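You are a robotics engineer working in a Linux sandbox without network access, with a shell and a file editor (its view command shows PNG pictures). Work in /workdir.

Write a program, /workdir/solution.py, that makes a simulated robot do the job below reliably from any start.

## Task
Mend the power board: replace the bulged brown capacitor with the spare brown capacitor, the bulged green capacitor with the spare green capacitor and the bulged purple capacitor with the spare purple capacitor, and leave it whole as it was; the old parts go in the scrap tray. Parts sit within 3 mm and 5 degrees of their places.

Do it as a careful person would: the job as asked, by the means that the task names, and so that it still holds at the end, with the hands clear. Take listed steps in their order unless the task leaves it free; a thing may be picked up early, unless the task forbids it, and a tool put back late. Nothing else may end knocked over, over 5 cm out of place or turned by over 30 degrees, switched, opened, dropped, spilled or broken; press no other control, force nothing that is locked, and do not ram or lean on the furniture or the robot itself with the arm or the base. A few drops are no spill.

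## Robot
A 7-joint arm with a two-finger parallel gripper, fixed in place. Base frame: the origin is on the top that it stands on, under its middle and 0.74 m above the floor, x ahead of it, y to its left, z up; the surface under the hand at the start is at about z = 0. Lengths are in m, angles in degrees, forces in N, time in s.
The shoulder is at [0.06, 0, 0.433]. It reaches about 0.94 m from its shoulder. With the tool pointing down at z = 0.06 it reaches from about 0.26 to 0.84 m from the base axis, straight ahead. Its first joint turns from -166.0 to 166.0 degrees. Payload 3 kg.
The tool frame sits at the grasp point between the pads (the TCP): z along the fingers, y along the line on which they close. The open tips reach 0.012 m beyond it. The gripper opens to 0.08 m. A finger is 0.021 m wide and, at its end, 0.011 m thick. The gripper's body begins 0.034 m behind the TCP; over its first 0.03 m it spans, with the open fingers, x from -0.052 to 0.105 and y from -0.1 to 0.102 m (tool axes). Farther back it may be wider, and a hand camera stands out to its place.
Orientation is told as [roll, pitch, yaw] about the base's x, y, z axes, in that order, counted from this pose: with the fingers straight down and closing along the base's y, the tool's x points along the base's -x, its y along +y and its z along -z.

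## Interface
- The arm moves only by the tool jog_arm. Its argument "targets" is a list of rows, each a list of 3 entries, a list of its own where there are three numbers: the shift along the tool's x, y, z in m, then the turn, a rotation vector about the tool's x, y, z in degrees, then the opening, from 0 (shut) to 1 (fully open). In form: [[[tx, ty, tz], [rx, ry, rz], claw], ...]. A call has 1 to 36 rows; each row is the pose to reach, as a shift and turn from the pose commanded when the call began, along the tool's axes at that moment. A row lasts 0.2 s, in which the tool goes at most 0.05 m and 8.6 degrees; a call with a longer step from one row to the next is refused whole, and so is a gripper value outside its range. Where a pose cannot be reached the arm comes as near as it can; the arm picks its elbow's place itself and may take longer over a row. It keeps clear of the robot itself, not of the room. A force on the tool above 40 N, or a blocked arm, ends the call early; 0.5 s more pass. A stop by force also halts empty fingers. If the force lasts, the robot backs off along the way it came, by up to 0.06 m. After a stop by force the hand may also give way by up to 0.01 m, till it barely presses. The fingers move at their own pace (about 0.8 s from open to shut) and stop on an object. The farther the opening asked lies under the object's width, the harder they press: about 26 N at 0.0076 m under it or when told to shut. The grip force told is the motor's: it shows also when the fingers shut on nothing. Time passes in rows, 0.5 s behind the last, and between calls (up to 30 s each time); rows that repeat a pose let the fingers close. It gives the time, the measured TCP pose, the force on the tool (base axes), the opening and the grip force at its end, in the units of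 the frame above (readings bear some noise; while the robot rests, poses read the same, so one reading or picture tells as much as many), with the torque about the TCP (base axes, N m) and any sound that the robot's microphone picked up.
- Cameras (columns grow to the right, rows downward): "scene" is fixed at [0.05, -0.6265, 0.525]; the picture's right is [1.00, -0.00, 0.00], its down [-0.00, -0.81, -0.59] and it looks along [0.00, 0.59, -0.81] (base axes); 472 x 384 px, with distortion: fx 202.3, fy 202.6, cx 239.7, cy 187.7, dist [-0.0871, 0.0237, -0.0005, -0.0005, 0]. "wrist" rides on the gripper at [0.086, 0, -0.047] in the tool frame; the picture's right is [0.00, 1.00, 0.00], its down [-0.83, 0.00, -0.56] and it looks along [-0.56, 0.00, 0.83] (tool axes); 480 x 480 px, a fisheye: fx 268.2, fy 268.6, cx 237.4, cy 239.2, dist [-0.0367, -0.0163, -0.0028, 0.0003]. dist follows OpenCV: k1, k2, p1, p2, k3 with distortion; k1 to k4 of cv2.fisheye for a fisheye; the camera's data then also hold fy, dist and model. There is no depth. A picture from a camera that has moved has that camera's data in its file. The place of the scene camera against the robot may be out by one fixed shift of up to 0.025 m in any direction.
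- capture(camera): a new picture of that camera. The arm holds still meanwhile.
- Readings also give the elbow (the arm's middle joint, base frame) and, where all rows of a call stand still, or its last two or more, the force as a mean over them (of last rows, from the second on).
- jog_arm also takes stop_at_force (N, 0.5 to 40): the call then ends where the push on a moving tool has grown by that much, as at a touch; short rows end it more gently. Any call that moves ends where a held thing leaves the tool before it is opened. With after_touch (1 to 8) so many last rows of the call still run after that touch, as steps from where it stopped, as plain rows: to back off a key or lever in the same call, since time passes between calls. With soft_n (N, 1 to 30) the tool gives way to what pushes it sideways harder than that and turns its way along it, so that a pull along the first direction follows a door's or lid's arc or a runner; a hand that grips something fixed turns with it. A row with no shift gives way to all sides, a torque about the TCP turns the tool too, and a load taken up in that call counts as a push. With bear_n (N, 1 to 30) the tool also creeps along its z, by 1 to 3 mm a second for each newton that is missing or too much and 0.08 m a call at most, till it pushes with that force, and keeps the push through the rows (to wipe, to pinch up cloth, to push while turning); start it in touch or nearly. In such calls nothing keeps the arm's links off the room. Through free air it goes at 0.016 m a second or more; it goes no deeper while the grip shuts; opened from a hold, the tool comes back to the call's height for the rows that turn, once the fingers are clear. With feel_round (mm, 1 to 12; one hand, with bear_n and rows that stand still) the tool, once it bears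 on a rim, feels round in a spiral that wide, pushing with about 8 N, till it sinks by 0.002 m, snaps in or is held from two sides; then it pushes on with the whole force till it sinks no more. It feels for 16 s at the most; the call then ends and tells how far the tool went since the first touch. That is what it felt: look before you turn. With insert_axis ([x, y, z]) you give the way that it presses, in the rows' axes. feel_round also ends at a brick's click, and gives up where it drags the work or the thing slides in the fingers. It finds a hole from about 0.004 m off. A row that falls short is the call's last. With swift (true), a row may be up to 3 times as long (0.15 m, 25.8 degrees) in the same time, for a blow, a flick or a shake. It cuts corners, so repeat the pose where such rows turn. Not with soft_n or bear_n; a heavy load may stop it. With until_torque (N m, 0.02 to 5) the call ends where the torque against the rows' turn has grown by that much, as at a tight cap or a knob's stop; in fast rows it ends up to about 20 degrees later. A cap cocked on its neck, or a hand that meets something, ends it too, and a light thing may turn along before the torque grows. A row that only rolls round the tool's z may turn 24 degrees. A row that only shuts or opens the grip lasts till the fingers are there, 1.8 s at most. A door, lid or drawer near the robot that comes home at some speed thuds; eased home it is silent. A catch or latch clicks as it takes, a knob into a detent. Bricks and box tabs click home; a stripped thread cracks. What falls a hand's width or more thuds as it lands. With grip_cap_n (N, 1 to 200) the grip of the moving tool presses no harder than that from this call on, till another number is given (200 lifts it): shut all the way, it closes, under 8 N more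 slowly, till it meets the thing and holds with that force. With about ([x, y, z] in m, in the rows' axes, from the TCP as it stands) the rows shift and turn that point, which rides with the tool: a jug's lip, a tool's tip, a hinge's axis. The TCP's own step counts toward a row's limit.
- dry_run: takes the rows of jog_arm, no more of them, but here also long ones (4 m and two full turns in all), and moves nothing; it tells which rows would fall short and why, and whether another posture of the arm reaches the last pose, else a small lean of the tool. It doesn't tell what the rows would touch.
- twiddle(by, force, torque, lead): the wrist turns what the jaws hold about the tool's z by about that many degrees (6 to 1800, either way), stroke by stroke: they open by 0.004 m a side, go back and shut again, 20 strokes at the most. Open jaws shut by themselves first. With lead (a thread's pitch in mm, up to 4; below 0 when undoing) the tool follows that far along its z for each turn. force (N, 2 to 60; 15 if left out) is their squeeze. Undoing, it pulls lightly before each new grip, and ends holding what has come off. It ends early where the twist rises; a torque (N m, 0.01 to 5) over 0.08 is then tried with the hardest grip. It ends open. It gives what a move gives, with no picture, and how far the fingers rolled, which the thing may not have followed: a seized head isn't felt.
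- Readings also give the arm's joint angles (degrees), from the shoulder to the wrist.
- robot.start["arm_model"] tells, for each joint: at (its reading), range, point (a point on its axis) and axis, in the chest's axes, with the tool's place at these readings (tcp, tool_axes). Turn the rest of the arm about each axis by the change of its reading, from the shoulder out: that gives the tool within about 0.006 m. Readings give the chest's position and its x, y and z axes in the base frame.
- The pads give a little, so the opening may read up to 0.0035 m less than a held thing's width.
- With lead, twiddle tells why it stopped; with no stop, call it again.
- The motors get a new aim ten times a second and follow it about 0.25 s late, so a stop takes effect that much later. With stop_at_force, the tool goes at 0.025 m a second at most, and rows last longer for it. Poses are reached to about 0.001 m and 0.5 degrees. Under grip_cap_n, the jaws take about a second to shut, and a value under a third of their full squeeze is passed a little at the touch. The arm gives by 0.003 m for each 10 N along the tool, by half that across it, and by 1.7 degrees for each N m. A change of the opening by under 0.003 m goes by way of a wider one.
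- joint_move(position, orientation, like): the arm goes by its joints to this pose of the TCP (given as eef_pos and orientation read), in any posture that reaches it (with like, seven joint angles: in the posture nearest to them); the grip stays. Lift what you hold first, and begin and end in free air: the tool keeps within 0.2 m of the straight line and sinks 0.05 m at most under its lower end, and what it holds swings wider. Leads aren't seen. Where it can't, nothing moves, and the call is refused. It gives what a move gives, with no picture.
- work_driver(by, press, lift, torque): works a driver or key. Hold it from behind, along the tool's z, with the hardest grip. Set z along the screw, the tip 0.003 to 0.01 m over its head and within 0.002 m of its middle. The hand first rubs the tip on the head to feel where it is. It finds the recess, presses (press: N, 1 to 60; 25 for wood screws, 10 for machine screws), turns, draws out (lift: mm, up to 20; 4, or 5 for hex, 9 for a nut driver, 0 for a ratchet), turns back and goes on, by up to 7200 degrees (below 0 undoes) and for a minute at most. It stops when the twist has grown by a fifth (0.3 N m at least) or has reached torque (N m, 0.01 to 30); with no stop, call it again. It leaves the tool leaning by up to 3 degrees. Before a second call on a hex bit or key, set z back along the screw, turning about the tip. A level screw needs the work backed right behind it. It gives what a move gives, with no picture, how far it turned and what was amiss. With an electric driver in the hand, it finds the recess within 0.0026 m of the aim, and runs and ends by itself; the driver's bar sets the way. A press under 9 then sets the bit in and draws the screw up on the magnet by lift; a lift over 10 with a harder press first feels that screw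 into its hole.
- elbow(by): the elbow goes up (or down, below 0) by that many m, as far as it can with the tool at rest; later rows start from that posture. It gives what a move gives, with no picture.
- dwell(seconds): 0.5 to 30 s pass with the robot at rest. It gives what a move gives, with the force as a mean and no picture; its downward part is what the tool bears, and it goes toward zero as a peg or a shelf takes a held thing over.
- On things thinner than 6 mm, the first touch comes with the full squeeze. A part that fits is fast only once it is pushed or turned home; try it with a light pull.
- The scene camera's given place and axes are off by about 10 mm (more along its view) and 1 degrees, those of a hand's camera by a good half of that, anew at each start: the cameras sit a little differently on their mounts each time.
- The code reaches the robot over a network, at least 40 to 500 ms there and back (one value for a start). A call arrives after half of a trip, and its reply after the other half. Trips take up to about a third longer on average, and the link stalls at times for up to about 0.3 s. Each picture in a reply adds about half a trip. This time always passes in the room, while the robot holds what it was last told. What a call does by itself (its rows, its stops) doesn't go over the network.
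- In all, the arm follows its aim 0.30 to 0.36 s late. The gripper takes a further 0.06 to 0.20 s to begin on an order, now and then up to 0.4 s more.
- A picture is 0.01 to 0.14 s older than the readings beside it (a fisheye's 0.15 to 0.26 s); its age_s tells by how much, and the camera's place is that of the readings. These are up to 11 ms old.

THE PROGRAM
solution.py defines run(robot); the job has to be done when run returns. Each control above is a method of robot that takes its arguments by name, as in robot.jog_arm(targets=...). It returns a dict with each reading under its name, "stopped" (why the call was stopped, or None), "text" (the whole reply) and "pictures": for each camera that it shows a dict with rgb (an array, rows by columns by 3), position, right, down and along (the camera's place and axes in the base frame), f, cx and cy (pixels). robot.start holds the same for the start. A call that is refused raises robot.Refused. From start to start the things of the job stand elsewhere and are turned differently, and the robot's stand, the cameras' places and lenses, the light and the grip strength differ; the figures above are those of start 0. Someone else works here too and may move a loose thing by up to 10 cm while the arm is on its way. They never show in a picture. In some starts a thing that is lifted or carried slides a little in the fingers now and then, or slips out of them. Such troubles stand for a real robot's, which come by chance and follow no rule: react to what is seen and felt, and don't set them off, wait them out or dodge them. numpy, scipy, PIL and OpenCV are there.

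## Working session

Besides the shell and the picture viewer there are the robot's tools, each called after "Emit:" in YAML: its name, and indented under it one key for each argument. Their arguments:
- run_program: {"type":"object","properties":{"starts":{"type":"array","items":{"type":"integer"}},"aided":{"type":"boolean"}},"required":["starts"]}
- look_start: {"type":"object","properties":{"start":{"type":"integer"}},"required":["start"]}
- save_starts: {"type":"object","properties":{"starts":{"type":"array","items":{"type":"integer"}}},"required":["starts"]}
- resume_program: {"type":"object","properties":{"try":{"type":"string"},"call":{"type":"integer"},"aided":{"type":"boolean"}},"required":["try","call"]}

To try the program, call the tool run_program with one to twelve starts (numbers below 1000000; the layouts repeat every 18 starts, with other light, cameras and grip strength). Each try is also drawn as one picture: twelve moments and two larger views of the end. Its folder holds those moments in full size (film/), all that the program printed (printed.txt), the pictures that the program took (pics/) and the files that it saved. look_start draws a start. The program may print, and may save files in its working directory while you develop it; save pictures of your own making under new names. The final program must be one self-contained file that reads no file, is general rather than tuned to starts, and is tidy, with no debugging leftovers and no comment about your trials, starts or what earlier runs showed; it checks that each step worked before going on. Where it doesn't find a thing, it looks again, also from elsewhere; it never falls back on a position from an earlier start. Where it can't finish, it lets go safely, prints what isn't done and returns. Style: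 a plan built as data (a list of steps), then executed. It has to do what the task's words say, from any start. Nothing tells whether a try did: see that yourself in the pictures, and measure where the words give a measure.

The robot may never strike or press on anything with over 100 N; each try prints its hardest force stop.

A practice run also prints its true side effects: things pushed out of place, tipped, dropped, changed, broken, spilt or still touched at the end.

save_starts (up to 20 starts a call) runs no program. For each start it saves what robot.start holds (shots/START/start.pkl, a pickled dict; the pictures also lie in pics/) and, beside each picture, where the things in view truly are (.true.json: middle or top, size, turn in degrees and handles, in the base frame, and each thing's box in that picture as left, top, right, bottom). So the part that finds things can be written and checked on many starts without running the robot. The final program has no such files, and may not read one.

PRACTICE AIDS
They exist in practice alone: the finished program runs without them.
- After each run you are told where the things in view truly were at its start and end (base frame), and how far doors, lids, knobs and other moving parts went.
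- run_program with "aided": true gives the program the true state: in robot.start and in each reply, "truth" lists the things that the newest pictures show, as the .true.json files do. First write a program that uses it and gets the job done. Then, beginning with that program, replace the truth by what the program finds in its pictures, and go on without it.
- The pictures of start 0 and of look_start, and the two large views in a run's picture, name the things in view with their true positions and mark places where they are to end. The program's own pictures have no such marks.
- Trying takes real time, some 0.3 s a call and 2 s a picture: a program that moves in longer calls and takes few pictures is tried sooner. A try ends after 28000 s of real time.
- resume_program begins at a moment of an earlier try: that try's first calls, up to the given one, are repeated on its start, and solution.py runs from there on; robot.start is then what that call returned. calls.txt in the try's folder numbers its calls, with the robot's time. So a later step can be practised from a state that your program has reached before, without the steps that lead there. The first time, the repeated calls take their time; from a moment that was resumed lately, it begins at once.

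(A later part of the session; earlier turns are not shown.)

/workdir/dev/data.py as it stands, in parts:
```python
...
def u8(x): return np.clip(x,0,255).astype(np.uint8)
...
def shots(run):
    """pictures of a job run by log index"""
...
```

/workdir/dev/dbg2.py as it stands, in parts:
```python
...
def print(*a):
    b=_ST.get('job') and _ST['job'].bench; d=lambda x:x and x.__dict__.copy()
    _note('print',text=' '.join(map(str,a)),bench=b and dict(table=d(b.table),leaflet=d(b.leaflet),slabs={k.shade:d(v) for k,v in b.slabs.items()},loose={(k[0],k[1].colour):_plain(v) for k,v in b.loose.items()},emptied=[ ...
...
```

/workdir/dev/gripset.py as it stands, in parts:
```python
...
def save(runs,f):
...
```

```bash
cd /workdir/dev; cat s3_picture.py s4_find.py s8_eyes.py
```

```text
# --------------------------------------------------------------------------- pictures

MAT_COLOUR = np.array([70.0, 97.0, 113.0])
SHADES = {  # the ranges of the red tint, of the blue tint and of brightness
    "mat": ((-0.45, -0.18), (0.04, 0.28), (12, 400)),
    "board": ((0.1, 0.75), (-4.0, -0.48), (30, 400)),
    "glare": ((0.02, 0.3), (-0.5, -0.12), (150, 400)),
    "foam": ((0.2, 0.52), (-0.06, 0.2), (70, 400)),
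    "tray": ((0.55, 4.0), (-0.45, 0.2), (25, 400)),
    "paper": ((-0.12, 0.12), (-0.25, 0.06), (60, 400)),
    "metal": ((-0.15, 0.13), (-0.13, 0.15), (30, 400)),
    "brown": ((0.06, 0.62), (-0.35, 0.07), (8, 135)),
    "green": ((-2.0, -0.2), (-1.0, -0.1), (10, 400)),
    "purple": ((0.0, 1.0), (0.35, 2.0), (12, 400)),
}


def tint_of(colours):
    """Red and blue against green, on a log scale: what stays the same in light and shade."""
    logs = np.log(np.maximum(colours, 0) + 2.0)
    return logs[..., [0, 2]] - logs[..., 1:2]


@lru_cache
def pixel_grid(rows, columns):
    return lattice(np.arange(rows), np.arange(columns))[..., ::-1]


class Camera:
    """A camera's lens, its colour cast and its pose on what carries it."""

    def __init__(self, data, carrier=(np.zeros(3), np.eye(3))):
        self.focal, self.middle = np.array([data["f"], data["fy"]]), np.array([data["cx"], data["cy"]])
        self.distortion, self.fisheye = np.array(data["dist"], float), data["model"] == "fisheye"
        axes = Rotation.from_matrix(np.column_stack([data["right"], data["down"], data["along"]])).as_matrix()
        self.offset, self.axes = carrier[1].T @ (data["position"] - carrier[0]), carrier[1].T @ axes
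        self.gain = None

    def pixels(self, points):
        """Where points given in the camera's own frame show."""
        sideways = np.hypot(points[..., 0], points[..., 1]) + 1e-12
        angle = np.arctan2(sideways, points[..., 2])
        if self.fisheye:
            radius = angle * np.polyval([*self.distortion[::-1], 1], np.minimum(angle, 1.3) ** 2)
        else:
            plain = np.tan(np.minimum(angle, 1.4))
            radius = plain * np.polyval([*self.distortion[[1, 0]], 1], np.minimum(plain, 1.7) ** 2)
        return points[..., :2] * (radius / sideways)[..., None] * self.focal + self.middle

    def rays(self, pixels):
        """The directions, in the camera's own frame, that pixels look along."""
        angles = np.linspace(0, 1.25, 400)
        radii = (self.pixels(np.column_stack([np.sin(angles), 0 * angles, np.cos(angles)])) - self.middle)[:, 0]
        flat = (pixels - self.middle) / self.focal
        radius = np.linalg.norm(flat, axis=-1, keepdims=True) + 1e-12
        angle = np.interp(radius, radii / self.focal[0], angles)
        return np.concatenate([flat / radius * np.sin(angle), np.cos(angle)], -1)

    def balance(self, rgb):
        """Take out the colour cast, as told by the mat (the bluest large thing) in the camera's first picture."""
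        if self.gain is None:
            smooth = cv2.blur(rgb, (5, 5))
            tint = tint_of(smooth[smooth[..., 1] > 30])
            blueness = tint[:, 1] - tint[:, 0]
            mat = tint[blueness > np.percentile(blueness, 97) - 0.15]
            red, blue = np.exp(tint_of(MAT_COLOUR) - np.median(mat, axis=0))
            self.gain = np.array([red, 1, blue], np.float32)
        return rgb * self.gain


class Picture:
    """A picture, with the tool's pose and the opening of the jaws if it is the hand camera's."""

    def __init__(self, rgb, camera, carrier=(np.zeros(3), np.eye(3)), opening=None):
        self.camera, self.carrier = camera, carrier
        self.rgb = camera.balance(np.asarray(rgb, np.float32))
        self.smooth = cv2.GaussianBlur(self.rgb, (0, 0), 0.7)
        self.tint = tint_of(self.smooth).astype(np.float32)
        self.light, self.whiteness = self.smooth.max(-1), self.smooth.min(-1)
        self.grid, self.masks = pixel_grid(*rgb.shape[:2]), {}
        self.clear = np.ones(rgb.shape[:2], bool) if opening is None else self.beside_hand(opening)

    def beside_hand(self, opening):
        """The pixels that neither the rim of the lens nor the hand takes."""
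        hidden = (np.linalg.norm(self.grid - self.camera.middle, axis=-1) > 1.0 * self.camera.focal[0]).astype(np.uint8)
        finger = fingers(opening)[:, :3]
        for side in (-1, 1):
            for depth in (0.01, 0.0, -0.02):
                part = finger[(finger[:, 1] * side > 0) & (np.abs(finger[:, 2] - depth + 0.002) < 0.0125)]
                cv2.fillConvexPoly(hidden, cv2.convexHull(self.pixels_on_tool(part).astype(np.int32)), 1)
        front = self.pixels_on_tool(spheres([0.018], np.linspace(-0.11, 0.11, 21), [-0.031], 0)[:, :3])
        cv2.fillPoly(hidden, [np.vstack([front, [[1000, 1000], [-500, 1000]]]).astype(np.int32)], 1)
        return cv2.dilate(hidden, np.ones((9, 9), np.uint8)) == 0

    @property
    def position(self):
        return self.carrier[0] + self.carrier[1] @ self.camera.offset

    @property
    def axes(self):
        return self.carrier[1] @ self.camera.axes

    def pixels(self, points):
        return self.camera.pixels((points - self.position) @ self.axes)

    def pixels_on_tool(self, points):
        return self.camera.pixels((points - self.camera.offset) @ self.camera.axes)

    def on_plane(self, pixels, z):
        """The points at height z that the pixels show; far away for those that look too level."""
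        rays = self.camera.rays(pixels) @ self.axes.T
        return self.position + rays * (z - self.position[2]) / np.minimum(rays[..., 2:], -1e-3)

    @staticmethod
    def read(image, pixels):
        """The values of an image at any pixel positions; 0 outside it."""
        flat = pixels.reshape(-1, 2).astype(np.float32)
        rows = np.pad(flat, ((0, -len(flat) % 1000), (0, 0))).reshape(-1, 1000, 2)
        values = cv2.remap(np.asarray(image, np.float32), rows, None, cv2.INTER_LINEAR)
        return values.reshape((-1,) + image.shape[2:])[:len(flat)].reshape(pixels.shape[:-1] + image.shape[2:])

    def sample(self, image, points):
        return self.read(image, self.pixels(points))

    def shows(self, points):
        return self.sample(self.clear, points) > 0.99

    def mask(self, *shades):
        """The pixels that have one of these shades."""
        if shades not in self.masks:
            values = np.dstack([self.tint, self.light])
            inside = [cv2.inRange(values, *np.array(SHADES[shade], float).T) > 0 for shade in shades]
            self.masks[shades] = np.any(inside, axis=0) & self.clear
        return self.masks[shades]


# --------------------------------------------------------------------------- finding the large things

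@dataclass(frozen=True)
class Slab:
    """A thing with a level, oblong top.  Its rim shows best in the given mix of red, green and blue."""
    shade: str
    half: tuple
    top: float
    mix: tuple
    glossy: bool = False


BOARD = Slab("board", (0.0998, 0.0698), 0.0298, (1, 0, -1), glossy=True)
FOAM = Slab("foam", (0.065, 0.03), 0.013, (1, 0, 0))
TRAY = Slab("tray", (0.075, 0.055), 0.028, (1, -1, 0))
MAT = Slab("mat", (0.9, 0.33), 0.0, (-1, 0, 1))
LEAFLET_HALF, LEAFLET_HEIGHT = (0.21, 0.097), 0.265
CELL = 0.003


def plan_view(pictures, shade, points):
    """For each point, how many pictures show it in that shade, and how many show it at all."""
    matching, showing = np.zeros((2,) + points.shape[:-1])
    for picture in pictures:
        pixels = picture.pixels(points)
        matching += picture.read(picture.mask(shade), pixels)
        showing += picture.read(picture.clear, pixels)
    return matching, showing


def rim_of(block, sides=((0, 1), (0, -1), (1, 1), (1, -1)), count=30):
    """Points along the sides (axis, sign) of a block's top, and the directions that lead out there."""
    outward = np.repeat([np.eye(3)[axis] * sign for axis, sign in sides], count, axis=0)
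    along = np.cross(UP, outward) * np.tile(np.linspace(-0.9, 0.9, count), len(sides))[:, None]
    return block.world((outward + along) * [*block.half, 0]), outward @ turn("z", block.heading).T


def rim_hits(picture, slab, points, outward, reach):
    """Search across the expected rim for the true one: its pixels, their normals, and which were found."""
    pixels = picture.pixels(points)
    normals = (picture.pixels(points + 1e-3 * np.cross(UP, outward)) - pixels)[:, ::-1] * [1, -1]
    normals *= np.sign((normals * (picture.pixels(points + 1e-3 * outward) - pixels)).sum(1))[:, None]
    normals /= np.linalg.norm(normals, axis=1, keepdims=True) + 1e-12
    steps = np.arange(-reach - 2, reach + 2.01, 0.25)
    lines = pixels[:, None] + normals[:, None] * steps[:, None]

    def beside(image, shift):
        return picture.read(image, lines + shift * normals[:, None])

    contrast = picture.rgb @ np.array(slab.mix, np.float32)
    inside = picture.mask(slab.shade, "glare") if slab.glossy else picture.mask(slab.shade)
    fall = beside(contrast, -1) - beside(contrast, 1)
    fitting = (beside(inside, -3) > 0.5) & (beside(inside, 3.5) < 0.5) & (beside(picture.clear, 5) > 0.99)
    best = np.argmax(fall * fitting * (np.abs(steps) <= reach), axis=1)[:, None]
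    peak = np.take_along_axis(fall * fitting, best, 1)
    weight = np.maximum(fall - peak / 2, 0) * (np.abs(steps - steps[best]) <= 2) + 1e-9
    return pixels + normals * np.average(steps * np.ones_like(weight), 1, weight)[:, None], normals, peak[:, 0] > 10


def fit_rim(pictures, slab, block, reaches=(8, 3), calibrate=False, **rim):
    """Shift and turn a block onto the rim in the pictures, and with `calibrate` the camera on the hand too.

    Returns the block and, for each picture and side, how many points of the rim agree with it."""
    camera = pictures[0].camera
    offset, axes = camera.offset, camera.axes

    def placed(change):
        if calibrate:
            camera.offset, camera.axes = offset + change[4:7] / 1000, axes @ turn_by(change[7:] / 4)
        return replace(block, centre=block.centre[:2] + change[:2] / 1000, heading=block.heading + change[2] / 2)

    def misses(change):
        points = rim_of(placed(change), **rim)[0]
        return np.array([(((picture.pixels(points) - pixels) * normals).sum(1) + np.tanh(change[3])) * found
                         for picture, (pixels, normals, found) in zip(pictures, hits)])

    change = np.zeros(10 if calibrate else 4)
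    restraint = np.array([0.02, 0.02, 0.02, 1.5] + [0.03] * 6)[:len(change)]
    for reach in reaches:
        hits = [rim_hits(picture, slab, *rim_of(placed(change), **rim), reach) for picture in pictures]
        change = least_squares(lambda x: np.append(misses(x), x * restraint), change,
                               loss="soft_l1" if reach > 3 else "cauchy", f_scale=max(reach / 8, 0.3)).x
    agree = (np.abs(misses(change)) < 1) & np.array([found for _, _, found in hits])
    return placed(change), agree.reshape(len(pictures), -1, rim.get("count", 30)).sum(2)


def find_slab(pictures, slab):
    """The slab as a block, from the picture that shows it whole and best; None if none does."""
    found = []
    for picture in pictures:
        mask = cv2.morphologyEx(picture.mask(slab.shade).astype(np.uint8), cv2.MORPH_CLOSE, np.ones((3, 3)))
        mask = cv2.morphologyEx(mask, cv2.MORPH_OPEN, np.ones((3, 3)))
        for contour in cv2.findContours(mask, cv2.RETR_EXTERNAL, cv2.CHAIN_APPROX_NONE)[0]:
            outline = picture.on_plane(contour[:, 0].astype(float), slab.top)[:, :2].astype(np.float32)
            centre, size, heading = cv2.minAreaRect(outline)
            misfit = np.abs(np.sort(size)[::-1] / 2 / slab.half - 1).max()
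            if misfit < 0.2 and cv2.contourArea(outline) > 0.7 * size[0] * size[1]:
                block = Block(np.array(centre), heading + 90 * (size[0] < size[1]), slab.half, slab.top)
                points, outward = rim_of(block)
                around = (points + 0.035 * outward) * [1, 1, 0]
                if picture.sample(picture.mask("mat"), around).mean() > 0.3:
                    block, agree = fit_rim([picture], slab, block)
                    found.append((agree.sum() - 200 * misfit, block))
    return max(found, key=lambda entry: entry[0])[1] if found else None


def find_table(pictures):
    """The table as a block whose -y side is the front edge: the longest straight border of the mat."""
    span = np.arange(-1.2, 1.2, 2 * CELL)
    points = lattice(span, span, [0.0])[:, :, 0]
    matching, showing = plan_view(pictures, "mat", points)
    parts, count = ndimage.label(ndimage.binary_opening(matching > 0.5, iterations=3))
    if not count:
        return None
    sizes = np.bincount(parts.ravel())[1:]
    mat = np.isin(parts, 1 + np.flatnonzero(sizes > 0.15 * sizes.max()))
    border = points[mat & ndimage.binary_dilation(~mat & (showing > 0.5)) & ndimage.binary_erosion(showing > 0.5)]
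    lines = []
    for heading in np.arange(0, 360, 0.5):
        depth = border @ level(heading + 90)
        edge = np.percentile(depth, 2)
        lines.append(((np.abs(depth - edge - 0.004) < 0.008).sum() * (abs(edge) < 0.4), heading, edge))
    _, heading, edge = max(lines)
    along = np.sign((points[mat] @ level(heading)).mean()) * (MAT.half[0] - 0.2)
    return Block(level(heading) * along + level(heading + 90) * (edge + MAT.half[1]), heading, MAT.half, 0.0)


def table_cells(table):
    return table.world(lattice(*(np.arange(-half, half, CELL) for half in table.half), [0.0])[:, :, 0])


def find_leaflet(pictures, table):
    """The leaflet's footprint, from the long line on which its paper meets the mat."""
    cells = table_cells(table)
    (mat, showing), (paper, _) = plan_view(pictures, "mat", cells), plan_view(pictures, "paper", cells)
    contrast = ((paper - mat) / np.maximum(showing, 1)).astype(np.float32)
    window = lattice(*[np.arange(-75, 76) * CELL] * 2)
    best = (0.3, None)
    for twist in np.arange(-30, 30.1, 1.5):
        along, behind = np.moveaxis(window @ turn("z", twist)[:2, :2], -1, 0)
        kernel = np.sign(behind) * (np.abs(behind) < 0.012) * (np.abs(along) < LEAFLET_HALF[0])
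        score = cv2.filter2D(contrast, -1, kernel / np.abs(kernel).sum(), borderType=cv2.BORDER_CONSTANT)
        if score.max() > best[0]:
            heading, foot = table.heading + twist, cells[np.unravel_index(score.argmax(), score.shape)]
            best = (score.max(), Block(foot + level(heading + 90) * LEAFLET_HALF[1], heading, LEAFLET_HALF, LEAFLET_HEIGHT))
    return best[1]


# --------------------------------------------------------------------------- looking

ALL_ROUND = np.arange(0, 360, 45)
WELL_SEEN = 0.3
OLD, SPARE = "bulged", "spare"


class Eyes:
    """Takes the pictures and keeps the bench up to date with them."""

    def __init__(self, robot, arm, bench):
        self.robot, self.arm, self.bench = robot, arm, bench
        self.camera = Camera(robot.start["pictures"]["wrist"], arm.pose)
        self.overview = []

    def picture(self):
        self.arm.rest()
        rgb = self.robot.capture(camera="wrist")["pictures"]["wrist"]["rgb"]
        return Picture(rgb, self.camera, self.arm.pose, self.arm.opening)

    def blindness(self, target, pose):
        """The penalty for a tool pose from which the camera would not see the target."""
        return 5.0 * self.bench.hides(target, pose[0] + pose[1] @ self.camera.offset)

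    def look(self, target, distance, tilt, headings=ALL_ROUND):
        """A list with a picture of the target from one of the headings; empty if the arm gets to none."""
        sight = self.camera.offset + self.camera.axes[:, 2] * distance
        poses = [(target - axes @ sight, axes) for axes in (hand_axes(heading, tilt) for heading in headings)]
        try:
            self.arm.reach([(self.blindness(target, pose), [pose]) for pose in poses])
        except NoWay:
            return []
        return [self.picture()]

    def survey(self, shift=0.0):
        """Three pictures from high above the working part of the table."""
        targets = [self.bench.from_edge(along + shift, 0.2 - shift / 2) for along in (0.48, 0.3, 0.68)]
        self.overview = [picture for target in targets
                         for picture in self.look(target, 0.45, 28, heading_of(target) + np.arange(90, 271, 45))]
        return self.overview

    # ---- the large things

    def find_large_things(self, pictures):
        bench = self.bench
        bench.table = find_table(pictures) or bench.table
        bench.table = fit_rim(pictures, MAT, bench.table, sides=((1, -1),), count=120)[0]
        bench.leaflet = find_leaflet(pictures, bench.table) or bench.leaflet
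        for slab in (BOARD, FOAM, TRAY):
            block = find_slab(pictures, slab)
            if block:
                bench.slabs[slab] = block
        return bench.leaflet is not None and len(bench.slabs) == 3

    def board_views(self, wishes=((0.25, 34, 180), (0.2, 15, 270), (0.19, 20, 90), (0.2, 0, 0), (0.17, 10, 200))):
        board = self.bench.slabs[BOARD]
        return [picture for distance, tilt, heading in wishes
                for picture in self.look(board.world(np.zeros(3)), distance, tilt,
                                         board.heading + heading + np.array([0, -20, 20]))]

    def orient_board(self, pictures):
        """Tell the board's two ends apart by where its capacitors stand."""
        def standing(board):
            return sum(top_tint(pictures, kind, board.world(np.array([*socket, kind.length])))[1] > -0.42
                       for kind in KINDS for socket in kind.sockets)

        board = self.bench.slabs[BOARD]
        self.bench.slabs[BOARD] = max(board, replace(board, heading=board.heading + 180), key=standing)

    def track(self, slab, picture):
        """Follow a slab that should be about where it was; tell whether it is."""
        block = self.bench.slabs[slab]
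        if slab is TRAY:
            floor = replace(block, half=np.array(TRAY.half) - 0.008, top=TRAY_FLOOR)
            return picture.sample(picture.mask("mat"), rim_of(floor)[0]).mean() < 0.1
        fitted, agree = fit_rim([picture], slab, block)
        if agree.reshape(2, 2).sum(1).min() >= 7:
            block = fitted
        points, outward = rim_of(block)
        astray = (picture.sample(picture.mask(slab.shade), points + 0.007 * outward)
                  + picture.sample(picture.mask("mat"), points - 0.005 * outward))
        there = agree.sum() >= 15 and astray.sum() < 14
        if there:
            self.bench.slabs[slab] = block
        return there

    def track_edge(self, point):
        """Correct the table's front edge by what the camera shows of it near a point; return the shift."""
        picture, table, outward = self.picture(), self.bench.table, -level(self.bench.inward)
        points = point + np.outer(np.linspace(-0.08, 0.08, 30), level(table.heading))
        pixels, _, found = rim_hits(picture, MAT, points, np.tile(outward, (30, 1)), 50)
        shifts = (picture.on_plane(pixels[found], 0.0) - points[found]) @ outward
        if len(shifts) < 8 or (np.abs(shifts - np.median(shifts)) < 0.003).sum() < 8:
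            raise Setback("the table's edge does not show")
        shift = outward * np.median(shifts)
        self.bench.table = replace(table, centre=table.centre[:2] + shift[:2])
        return shift

    def find_again(self, slab):
        """Look for a slab that is no longer where it was."""
        last = self.bench.slabs[slab]
        for shift in (None, 0.0, 0.08):
            pictures = self.look(last.world(np.zeros(3)), 0.32, 28) if shift is None else self.survey(shift)
            block = find_slab(pictures, slab)
            if block:
                self.bench.slabs[slab] = replace(block, heading=last.heading + wrap(block.heading - last.heading, 180))
                if slab is BOARD:
                    self.orient_board(pictures)
                return
        raise Setback(f"the {slab.shade} is not to be seen")

    # ---- loose capacitors

    def could_be(self, name, can, in_tray):
        """Whether a body is none of the known ones of its colour."""
        bench, kind = self.bench, can.kind
        known = [other.centre for key, other in bench.loose.items() if key != name and other.kind == kind]
        known += [bench.socket(kind, index) for index in (0, 1) if (kind, index) not in bench.emptied]
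        return (bench.within_reach(can.centre) and (in_tray or bench.slabs[TRAY].distance_in_plan(can.centre) > 0)
                and all(apart(can.centre, place) > 1.6 * kind.radius for place in known))

    def inspect(self, name, point, in_tray=False):
        """Look closely, from above and from aside, for a capacitor near a point; None if it isn't there."""
        bench, kind = self.bench, name[1]
        floor = bench.floor_under(point)
        pictures = self.look(at_height(point, floor), 0.18, 34) or self.look(at_height(point, floor), 0.22, 15)
        nearby = leads(pictures, kind, lambda points: bench.within_reach(points) & (apart(points, point) < 0.13), floor)
        nearby = [lead for lead in nearby if self.could_be(name, Can(kind, lead, UP), in_tray)][:4]
        if not nearby:
            return None
        pictures += self.look(nearby[0], 0.15, 5, heading_of(self.arm.axes[:, 0]) + np.array([90, -90, 45, -45, 0]))
        for lead in nearby:
            showing = [picture for picture in pictures if picture.shows(lead)] or pictures[:1]
            heights = {bench.floor_under(lead + level(heading) * 0.015) for heading in ALL_ROUND}
            can, quality = fit_can(showing, ways_to_rest(kind, pictures[0], lead, heights))
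            if quality > WELL_SEEN and self.could_be(name, can, in_tray):
                return right_way_round(showing, can)
        return None

    def places_to_search(self, kind, near):
        """Where to look for a loose capacitor: first where it was, then wherever fresh overviews show something."""
        bench = self.bench
        yield from [near] if near is not None else leads(self.overview, kind, bench.on_open_table)[:2]
        for shift in (0.0, 0.08):
            yield from leads(self.survey(shift), kind, bench.on_open_table)[:3]
            yield from (bench.slabs[slab].world(np.zeros(3)) for slab in (BOARD, TRAY))

    def find_loose(self, name, near=None):
        self.bench.loose.pop(name, None)
        for count, point in enumerate(self.places_to_search(name[1], near)):
            can = self.inspect(name, point, in_tray=name[0] == OLD or count > 3)
            if can:
                self.bench.loose[name] = can
                return can
        raise Lost(f"the {name[0]} {name[1].colour} capacitor is not to be seen")

    def from_aside(self, can, heading):
        """A list with a picture of a capacitor's side, from as low as the arm gets."""
        headings = heading + np.array([0, -25, 25])
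        return self.look(can.centre, 0.15, -20, headings) or self.look(can.centre, 0.14, -3, headings)

    def find_stripe(self, name):
        """Look at a loose capacitor from its sides for the stripe that marks its negative leg."""
        can = self.bench.loose[name]
        headings = heading_of(side_of(can.axis)) + np.array([0, 120, 240] if can.standing else [0, 180])
        pictures = [picture for heading in headings for picture in self.from_aside(can, heading)]
        seen = pictures and self.confirm(name, pictures)
        if seen:
            seen.stripe = stripe_of(pictures, seen)
        return seen

    def stripe_points(self, can, heading):
        """Whether the stripe of a standing capacitor is towards this heading rather than away from it."""
        pictures = []
        for side in (heading, heading + 180):
            pictures += self.from_aside(can, side)
            if pictures and stripe_of(pictures, can) @ level(heading) > 0.7:
                return True
        return not pictures or stripe_of(pictures, can) @ level(heading) > 0

    def confirm(self, name, pictures=None):
        """Check, unless pictures are given from where the hand is, that a loose capacitor still lies where it did; None if not."""
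        can = self.bench.loose[name]
        seen, quality = fit_can(pictures or [self.picture()], [can])
        if quality < WELL_SEEN or apart(seen.centre, can.centre) > 0.008 or seen.axis @ can.axis < 0.94:
            return None
        self.bench.loose[name] = seen
        return seen
```

```bash
cd /workdir/dev; cat s5_caps.py s7_bench.py
```

```text
# --------------------------------------------------------------------------- finding capacitors

@dataclass(frozen=True)
class Kind:
    """A type of capacitor, and the two sockets that the board has for it (board frame)."""
    colour: str
    radius: float
    length: float
    pitch: float
    sockets: tuple


BROWN = Kind("brown", 0.009, 0.032, 0.0075, ((-0.030, -0.036), (-0.036, 0.009)))
GREEN = Kind("green", 0.008, 0.025, 0.0075, ((0.046, 0.002), (0.082, 0.002)))
PURPLE = Kind("purple", 0.0065, 0.021, 0.005, ((0.080, -0.036), (0.045, -0.036)))
KINDS = (BROWN, GREEN, PURPLE)
LEG = 0.006
BULGE = 0.0035
LID = 0.8
FOOT_ROUNDING = 0.0007
SURROUNDINGS = ("mat", "foam", "board", "tray")


def unit(vectors):
    return vectors / (np.linalg.norm(vectors, axis=-1, keepdims=True) + 1e-12)


def circle(bearings):
    return np.stack([np.cos(np.radians(bearings)), np.sin(np.radians(bearings)), 0.0 * bearings], -1)


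def side_of(axis):
    """A level direction at right angles to the axis."""
    return unit(np.cross(axis, [1e-6, 0.0, 1.0]))


@dataclass
class Can:
    """A loose capacitor: its body's middle, the direction from legs to top and, if known, that of its stripe."""
    kind: Kind
    centre: np.ndarray
    axis: np.ndarray
    stripe: np.ndarray = None

    @property
    def top(self):
        return self.centre + self.axis * self.kind.length / 2

    @property
    def standing(self):
        return abs(self.axis[2]) > 0.85

    def block(self):
        radius, half = self.kind.radius, self.kind.length / 2
        if self.standing:
            return Block(self.centre, 0.0, (radius, radius), self.centre[2] + half, rounding=radius)
        return Block(self.centre - self.axis * LEG / 2, heading_of(self.axis), (half + LEG / 2, radius),
                     self.centre[2] + radius + abs(self.axis[2]) * half)

    def outline(self, camera):
        """A mesh of points that fills the body's outline as seen from a camera's place."""
        sight = self.centre - camera
        across = unit(np.cross(self.axis, sight))
        deep = np.cross(self.axis, across) * np.sign(self.axis @ sight + 1e-9)
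        angles = np.linspace(0, np.pi, 13)[:, None, None]
        ends = self.axis * self.kind.length / 2 + np.sin(angles) * deep * self.kind.radius
        return self.centre + np.cos(angles) * across * self.kind.radius + ends * np.linspace(-1, 1, 31)[:, None]

    def lid(self):
        """A mesh of points that fills the metal top."""
        across = side_of(self.axis)
        angles = np.linspace(0, np.pi, 9)[:, None, None]
        deep = np.sin(angles) * np.cross(self.axis, across) * np.linspace(-1, 1, 9)[:, None]
        return self.top + (np.cos(angles) * across + deep) * self.kind.radius * LID


def mesh_sum(picture, image, mesh):
    """The sum of an image over the pixels that a mesh of points covers."""
    pixels = picture.pixels(mesh)
    one, other = pixels[1:, 1:] - pixels[:-1, :-1], pixels[1:, :-1] - pixels[:-1, 1:]
    areas = np.abs(one[..., 0] * other[..., 1] - one[..., 1] * other[..., 0]) / 2
    return (picture.read(image, (pixels[1:, 1:] + pixels[:-1, :-1]) / 2) * areas).sum()


@lru_cache(maxsize=4)
def evidence_for(picture, kind):
    """How well each pixel suits a body of this kind (-1 to 1), and how much better it suits its metal top."""
    around = picture.mask(*SURROUNDINGS)
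    sleeve, grey = picture.mask(kind.colour) & ~picture.mask("foam"), picture.mask("metal")
    images = np.select([sleeve, around, grey], [1.0, -1.0, 0.3]), 0.7 * grey - 1.0 * sleeve
    return [cv2.GaussianBlur(image.astype(np.float32), (0, 0), 1.0) for image in images]


def blobs(mask):
    """The pixel positions of each patch in a mask, thin lines left out."""
    count, labels = cv2.connectedComponents(cv2.morphologyEx(mask.astype(np.uint8), cv2.MORPH_OPEN, np.ones((4, 4))))
    pixels = np.argwhere(labels)
    return [pixels[labels[labels > 0] == label, ::-1] for label in range(1, count)]


def leads(pictures, kind, allowed, height=0.0):
    """Allowed places where something small lies on a surface of this height, the likeliest for the kind first."""
    found = []
    for picture in pictures:
        odd = picture.clear & ~picture.mask(*SURROUNDINGS)
        odd[odd] = allowed(picture.on_plane(picture.grid[odd], height))
        sleeve = picture.mask(kind.colour) & odd
        for pixels in blobs(odd) + blobs(sleeve):
            point = picture.on_plane(pixels.mean(0), height + kind.radius)
            scale = picture.camera.focal[0] / np.linalg.norm(point - picture.position)
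            spread = np.sqrt(np.linalg.eigvalsh(np.cov(pixels.T))) / scale
            if spread[0] > 0.0016 and spread[1] < 0.025:
                share = sleeve[pixels[:, 1], pixels[:, 0]].sum() / (2 * kind.radius * kind.length * scale ** 2)
                found.append((0.1 + min(share, 1.0) * min(0.012 / spread[1], 1.0) ** 2, point))
    found.sort(key=lambda lead: -lead[0] - sum(merit for merit, point in found if apart(point, lead[1]) < 0.02))
    points = [point for _, point in found]
    return [point for k, point in enumerate(points) if all(apart(point, earlier) > 0.015 for earlier in points[:k])]


def fit_can(pictures, guesses):
    """The body that covers its colours in the pictures best, and how well it does (1 at the most)."""
    evidence = [evidence_for(picture, guesses[0].kind) for picture in pictures]

    def score(can):
        return sum(mesh_sum(picture, body, can.outline(picture.position))
                   + (mesh_sum(picture, lid, can.lid()) if can.standing else 0.0)
                   for picture, (body, lid) in zip(pictures, evidence))

    def polished(can):
        def moved(change):
            shift = np.append(change[:2], change[3] * (len(pictures) > 1)) / 1000
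            return replace(can, centre=can.centre + shift, axis=turn("z", 5 * change[2]) @ can.axis)

        result = minimize(lambda change: change[3] ** 2 - score(moved(change)), np.zeros(4), method="Nelder-Mead",
                          options=dict(initial_simplex=3 * np.eye(5, 4), xatol=0.1, fatol=0.5))
        return moved(result.x)

    ranked = sorted(guesses, key=score, reverse=True)
    lying, standing = ([can for can in ranked if can.standing == flag] for flag in (False, True))
    can = max(map(polished, lying[:2] + standing[:2]), key=score)
    area, sleeve = np.array([[mesh_sum(picture, image, can.outline(picture.position)) + 1e-3
                              for image in (np.ones(body.shape), body > 0.6)]
                             for picture, (body, _) in zip(pictures, evidence)]).T
    return can, min(score(can) / area.sum(), 2.5 * (sleeve / (area + 1)).max())


def ways_to_rest(kind, picture, point, heights):
    """Bodies lying or standing on surfaces of these heights that would show where the point does."""
    pixel = picture.pixels(point)
    ways = [(kind.radius, level(heading)) for heading in range(0, 180, 20)] + [(kind.length / 2, UP)]
    return [Can(kind, picture.on_plane(pixel, height + rise), axis) for height in heights for rise, axis in ways]


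def directions_round(axis, step):
    """Unit vectors all round an axis, so many degrees apart."""
    side = side_of(axis)
    return circle(np.arange(0, 360, step)) @ np.array([side, np.cross(axis, side), axis])


def leg_evidence(pictures, can, directions):
    """For each direction from leg to leg, how clearly a pair of thin, bright legs shows beyond the body's foot."""
    pairs = directions * can.kind.pitch / 2
    reach = can.kind.length / 2 + np.linspace(0.0025, LEG - 0.0005, 4)[:, None]
    points = can.centre - can.axis * reach + np.stack([pairs, -pairs], 1)[:, :, None]
    total = 0.0
    for picture in pictures:
        red = np.log(picture.rgb[..., 0] + 15)
        ridges = cv2.dilate(cv2.morphologyEx(red, cv2.MORPH_TOPHAT, np.ones((7, 7))), np.ones((3, 3)))
        total += np.sqrt(picture.sample(ridges, points).mean(2).prod(1))
    return total


def right_way_round(pictures, can):
    """The same body with its axis towards its top."""
    ways = [can] if can.standing else [can, replace(can, axis=-can.axis)]
    return max(ways, key=lambda way: leg_evidence(pictures, way, directions_round(way.axis, 15)).max())


def stripe_of(pictures, can):
    """The direction from a capacitor's axis to its grey stripe; if none shows, towards a leg on the unseen side."""
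    normals, heights = directions_round(can.axis, 5), np.linspace(-0.2, 0.4, 13) * can.kind.length
    points = can.centre + normals[:, None] * can.kind.radius + np.outer(heights, can.axis)
    chroma = np.median([np.linalg.norm(picture.sample(picture.tint, points), axis=-1) for picture in pictures], axis=2)
    facing = np.array([(unit(picture.position - points.mean(1)) * normals).sum(1) for picture in pictures])
    weights = np.maximum(facing - 0.35, 0) * [picture.shows(points).mean(1) for picture in pictures]
    sleeve = np.percentile(chroma[weights > 0], 75) if weights.any() else 1.0
    greyness = (weights * np.clip((0.42 - chroma / sleeve) / 0.15, -1, 1)).sum(0)
    nearness = normals @ normals.T
    scores = ((nearness > 0.85) + 0.03 * nearness) @ greyness
    if not can.standing:
        legs = leg_evidence(pictures, can, normals)
        scores += 3 * legs / (legs.max() + 0.05)
    return unit(np.exp(1.5 * (scores - scores.max())) @ normals)
# --------------------------------------------------------------------------- what stands on the table

BOARD_PARTS = [  # middle, half sizes and top of the base plate, the transformer, the heat sinks and the low parts
    ((0.0, 0.0), (0.112, 0.082), 0.007),
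    ((0.004, 0.013), (0.017, 0.018), 0.057),
    ((0.0, 0.058), (0.08, 0.012), 0.063),
    ((-0.072, 0.0), (0.014, 0.052), 0.048),
]
TRAY_FLOOR = 0.004
STORE_HEIGHT = 0.14


class Bench:
    """What has been seen on the table.  Until all large things are, the space under `ceiling` counts as taken."""

    def __init__(self):
        self.table = self.leaflet = None
        self.ceiling = LEAFLET_HEIGHT + 0.015
        self.slabs, self.loose, self.emptied = {}, {}, set()

    @property
    def inward(self):
        return self.table.heading + 90

    def from_edge(self, along, depth):
        """The point on the table this far along the front edge from the robot, and this far in from it."""
        foot = self.table.local(np.zeros(3))[0]
        return self.table.world(np.array([foot - np.sign(foot) * along, depth - self.table.half[1], 0.0]))

    def socket(self, kind, index):
        return self.slabs[BOARD].world(np.array([*kind.sockets[index], 0.0]))

    def fixtures(self, ignoring=None):
        """Blocks for the board, the trays and the leaflet, but for one socket's capacitor."""
        board, foam, tray, leaflet = self.slabs[BOARD], self.slabs[FOAM], self.slabs[TRAY], self.leaflet
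        blocks = [board, foam, replace(foam, half=(0.07, 0.035), top=0.007)]
        blocks += [Block(board.world(np.array([*middle, 0])), board.heading, half, top) for middle, half, top in BOARD_PARTS]
        blocks += [Block(self.socket(kind, index), 0.0, (kind.radius,) * 2, BOARD.top + kind.length + BULGE,
                         rounding=kind.radius)
                   for kind in KINDS for index in (0, 1) if (kind, index) not in self.emptied | {ignoring}]
        for x, y in ((1, 0), (-1, 0), (0, 1), (0, -1)):
            middle = np.array([x * (tray.half[0] - 0.002), y * (tray.half[1] - 0.002), 0])
            blocks.append(replace(tray, centre=tray.world(middle), half=np.where([x, y], 0.002, tray.half)))
        return blocks + [replace(leaflet, half=(leaflet.half[0] + 0.015, leaflet.half[1] * (1 - 0.8 * share)),
                                 top=leaflet.top * (share + 0.125)) for share in np.arange(8) / 8]

    def things(self, ignoring=None):
        """Blocks for all that stands on the table, but for one loose capacitor or one socket's."""
        return self.fixtures(ignoring) + [can.block() for name, can in self.loose.items() if name != ignoring]

    def surroundings(self):
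        """Blocks for the table, the wall behind it, the door behind the robot and the bottles beside the leaflet."""
        back = self.table.local(self.leaflet.centre)[1] + self.table.half[1] if self.leaflet else 2 * self.table.half[1]
        return [self.table, Block(self.from_edge(0.7, back + 0.41), self.table.heading, (1.2, 0.3), 2.0),
                Block(self.from_edge(-0.5, back + 0.26), self.table.heading, (0.5, 0.3), 2.0),
                Block(self.from_edge(1.1, back + 0.1), self.table.heading, (0.42, 0.17), STORE_HEIGHT)]

    def distance(self, points):
        gaps = [block.distance(points) for block in self.surroundings() + ([] if self.ceiling else self.things())]
        return np.min(gaps + ([points[..., 2] - self.ceiling] if self.ceiling else []), axis=0)

    def finger_room(self, pose, opening, ignoring):
        """The gap between the fingers and all but what they grasp and what they stand on."""
        points = pose[0] + fingers(opening, 8)[:, :3] @ pose[1].T + 0.003 * UP
        return min((block.distance(points).min() for block in self.things(ignoring)
                    if block.distance_in_plan(pose[0]) < 0.06), default=0.02)

    def room_in_plan(self, points, floor, ignoring, overhang=0.0):
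        """How far points keep from the table's edge and from what rises above a floor; less `overhang` if it is tall."""
        gaps = [block.distance_in_plan(points) - overhang * (block.top > floor + 0.016)
                for block in self.things(ignoring) if block.top > floor + 0.002]
        return np.min(gaps + [-self.table.distance_in_plan(points)])

    def hides(self, target, eye):
        """Whether something stands close before a point as seen from a camera's place."""
        sight = target + np.outer(np.arange(0.004, 0.06, 0.002), unit(eye - target))
        return self.ceiling is None and any(block.distance(sight).min() < 0 for block in self.fixtures())

    def floor_under(self, point):
        """The height of what a loose thing at this place rests on."""
        floors = ((BOARD, BOARD.top), (FOAM, FOAM.top), (TRAY, TRAY_FLOOR))
        return max([height for slab, height in floors if self.slabs[slab].distance_in_plan(point) < 0], default=0.0)

    def rim_under(self, can):
        """If a capacitor stands with its legs wedged at the rim of the foam's tray, the way that rim runs; else None."""
        foam = self.slabs[FOAM]
        outside = np.abs(foam.local(can.centre)) - foam.half
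        if can.standing and -0.018 < outside.max() < 0.012:
            return level(foam.heading + 90 * outside.argmin())
        return None

    def within_reach(self, points):
        """Which points lie on the table between the robot, the leaflet and the end of the arm's reach."""
        ahead = points @ unit(self.from_edge(1.0, 0.0) - self.from_edge(0.0, 0.0))
        return ((self.table.distance_in_plan(points) < -0.002) & (ahead > 0.14) & (np.linalg.norm(points, axis=-1) < 0.88)
                & (self.leaflet.local(points)[..., 1] < -self.leaflet.half[1] - 0.005)
                & (ROBOT_STAND[0].distance_in_plan(points) > 0.01))

    def on_open_table(self, points):
        return (self.within_reach(points) & (self.slabs[BOARD].distance_in_plan(points) > 0.018)
                & (self.slabs[TRAY].distance_in_plan(points) > 0))
```

```bash
cd /workdir/dev; cat view.py; cat > t.py <<'E'
from data import *
S=shots('041_start25'); print(S.ids)
ids=[i for i in S.ids if 170<i<185 or 247<i<262]+[i for i in S.ids if 22<i<45][:4]
print(ids)
ims=[u8(S[i].rgb) for i in ids]
from PIL import Image
Image.fromarray(np.vstack([np.hstack(ims[:4]),np.hstack((ims[4:]+ims)[:4])])).save('../v/a.png')
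E
python t.py
```

```text
import pickle,cv2,numpy as np,sys
def load(run): return pickle.load(open(f'/workdir/runs/{run}/shots.pkl','rb'))
def sheet(ims,out,cols=3,scale=1.0,labels=None):
    H=max(i.shape[0] for i in ims); W=max(i.shape[1] for i in ims); L=[]
    for k,i in enumerate(ims):
        c=np.zeros((H,W,3),np.uint8); i=i if i.ndim==3 else np.dstack([i]*3); c[:i.shape[0],:i.shape[1]]=i[:,:,::-1]
        if scale!=1: c=cv2.resize(c,None,fx=scale,fy=scale,interpolation=cv2.INTER_CUBIC if scale>1 else cv2.INTER_AREA)
        if labels: cv2.putText(c,str(labels[k]),(4,16),0,0.5,(0,255,255),1)
        L.append(c)
    while len(L)%cols: L.append(np.zeros_like(L[0]))
    cv2.imwrite(out,np.vstack([np.hstack(L[i:i+cols]) for i in range(0,len(L),cols)]))
def ray(pic,uv):
    K=np.array([[pic['f'],0,pic['cx']],[0,pic['fy'],pic['cy']],[0,0,1]]); uv=np.array(uv,float).reshape(-1,1,2)
    n=(cv2.fisheye.undistortPoints(uv,K,np.array(pic['dist'],float)) if pic['model']=='fisheye' else cv2.undistortPoints(uv,K,np.array(pic['dist'],float))).reshape(-1,2)
    return n[:,:1]*pic['right']+n[:,1:]*pic['down']+pic['along']
def onz(pic,uv,z):
    d=ray(pic,uv); return pic['position']+d*((z-pic['position'][2])/d[:,2:])
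def log(run):
    import glob
    L=pickle.load(open((glob.glob(f'/workdir/runs/{run}/log.pkl')+glob.glob(f'/workdir/runs/{run}*/log.pkl'))[0],'rb'))
    for n,k,o in L:
        if isinstance(o,dict):
            for p in (o.get('pictures') or {}).values():
                if isinstance(p['rgb'],bytes): p['rgb']=cv2.imdecode(np.frombuffer(p['rgb'],np.uint8),1)
    return L
def pics(run,cam=None):
    return [(i,p['rgb']) for i,(n,k,o) in enumerate(log(run)) if n=='capture' for c,p in o['pictures'].items() if cam in (None,c)]
[9, 13, 17, 27, 33, 39, 44, 51, 60, 79, 86, 91, 97, 109, 113, 122, 126, 135, 139, 152, 159, 168, 177, 181, 190, 194, 198, 203, 207, 214, 222, 226, 232, 242, 255, 259, 275, 287, 292]
[177, 181, 255, 259, 27, 33, 39, 44]
```

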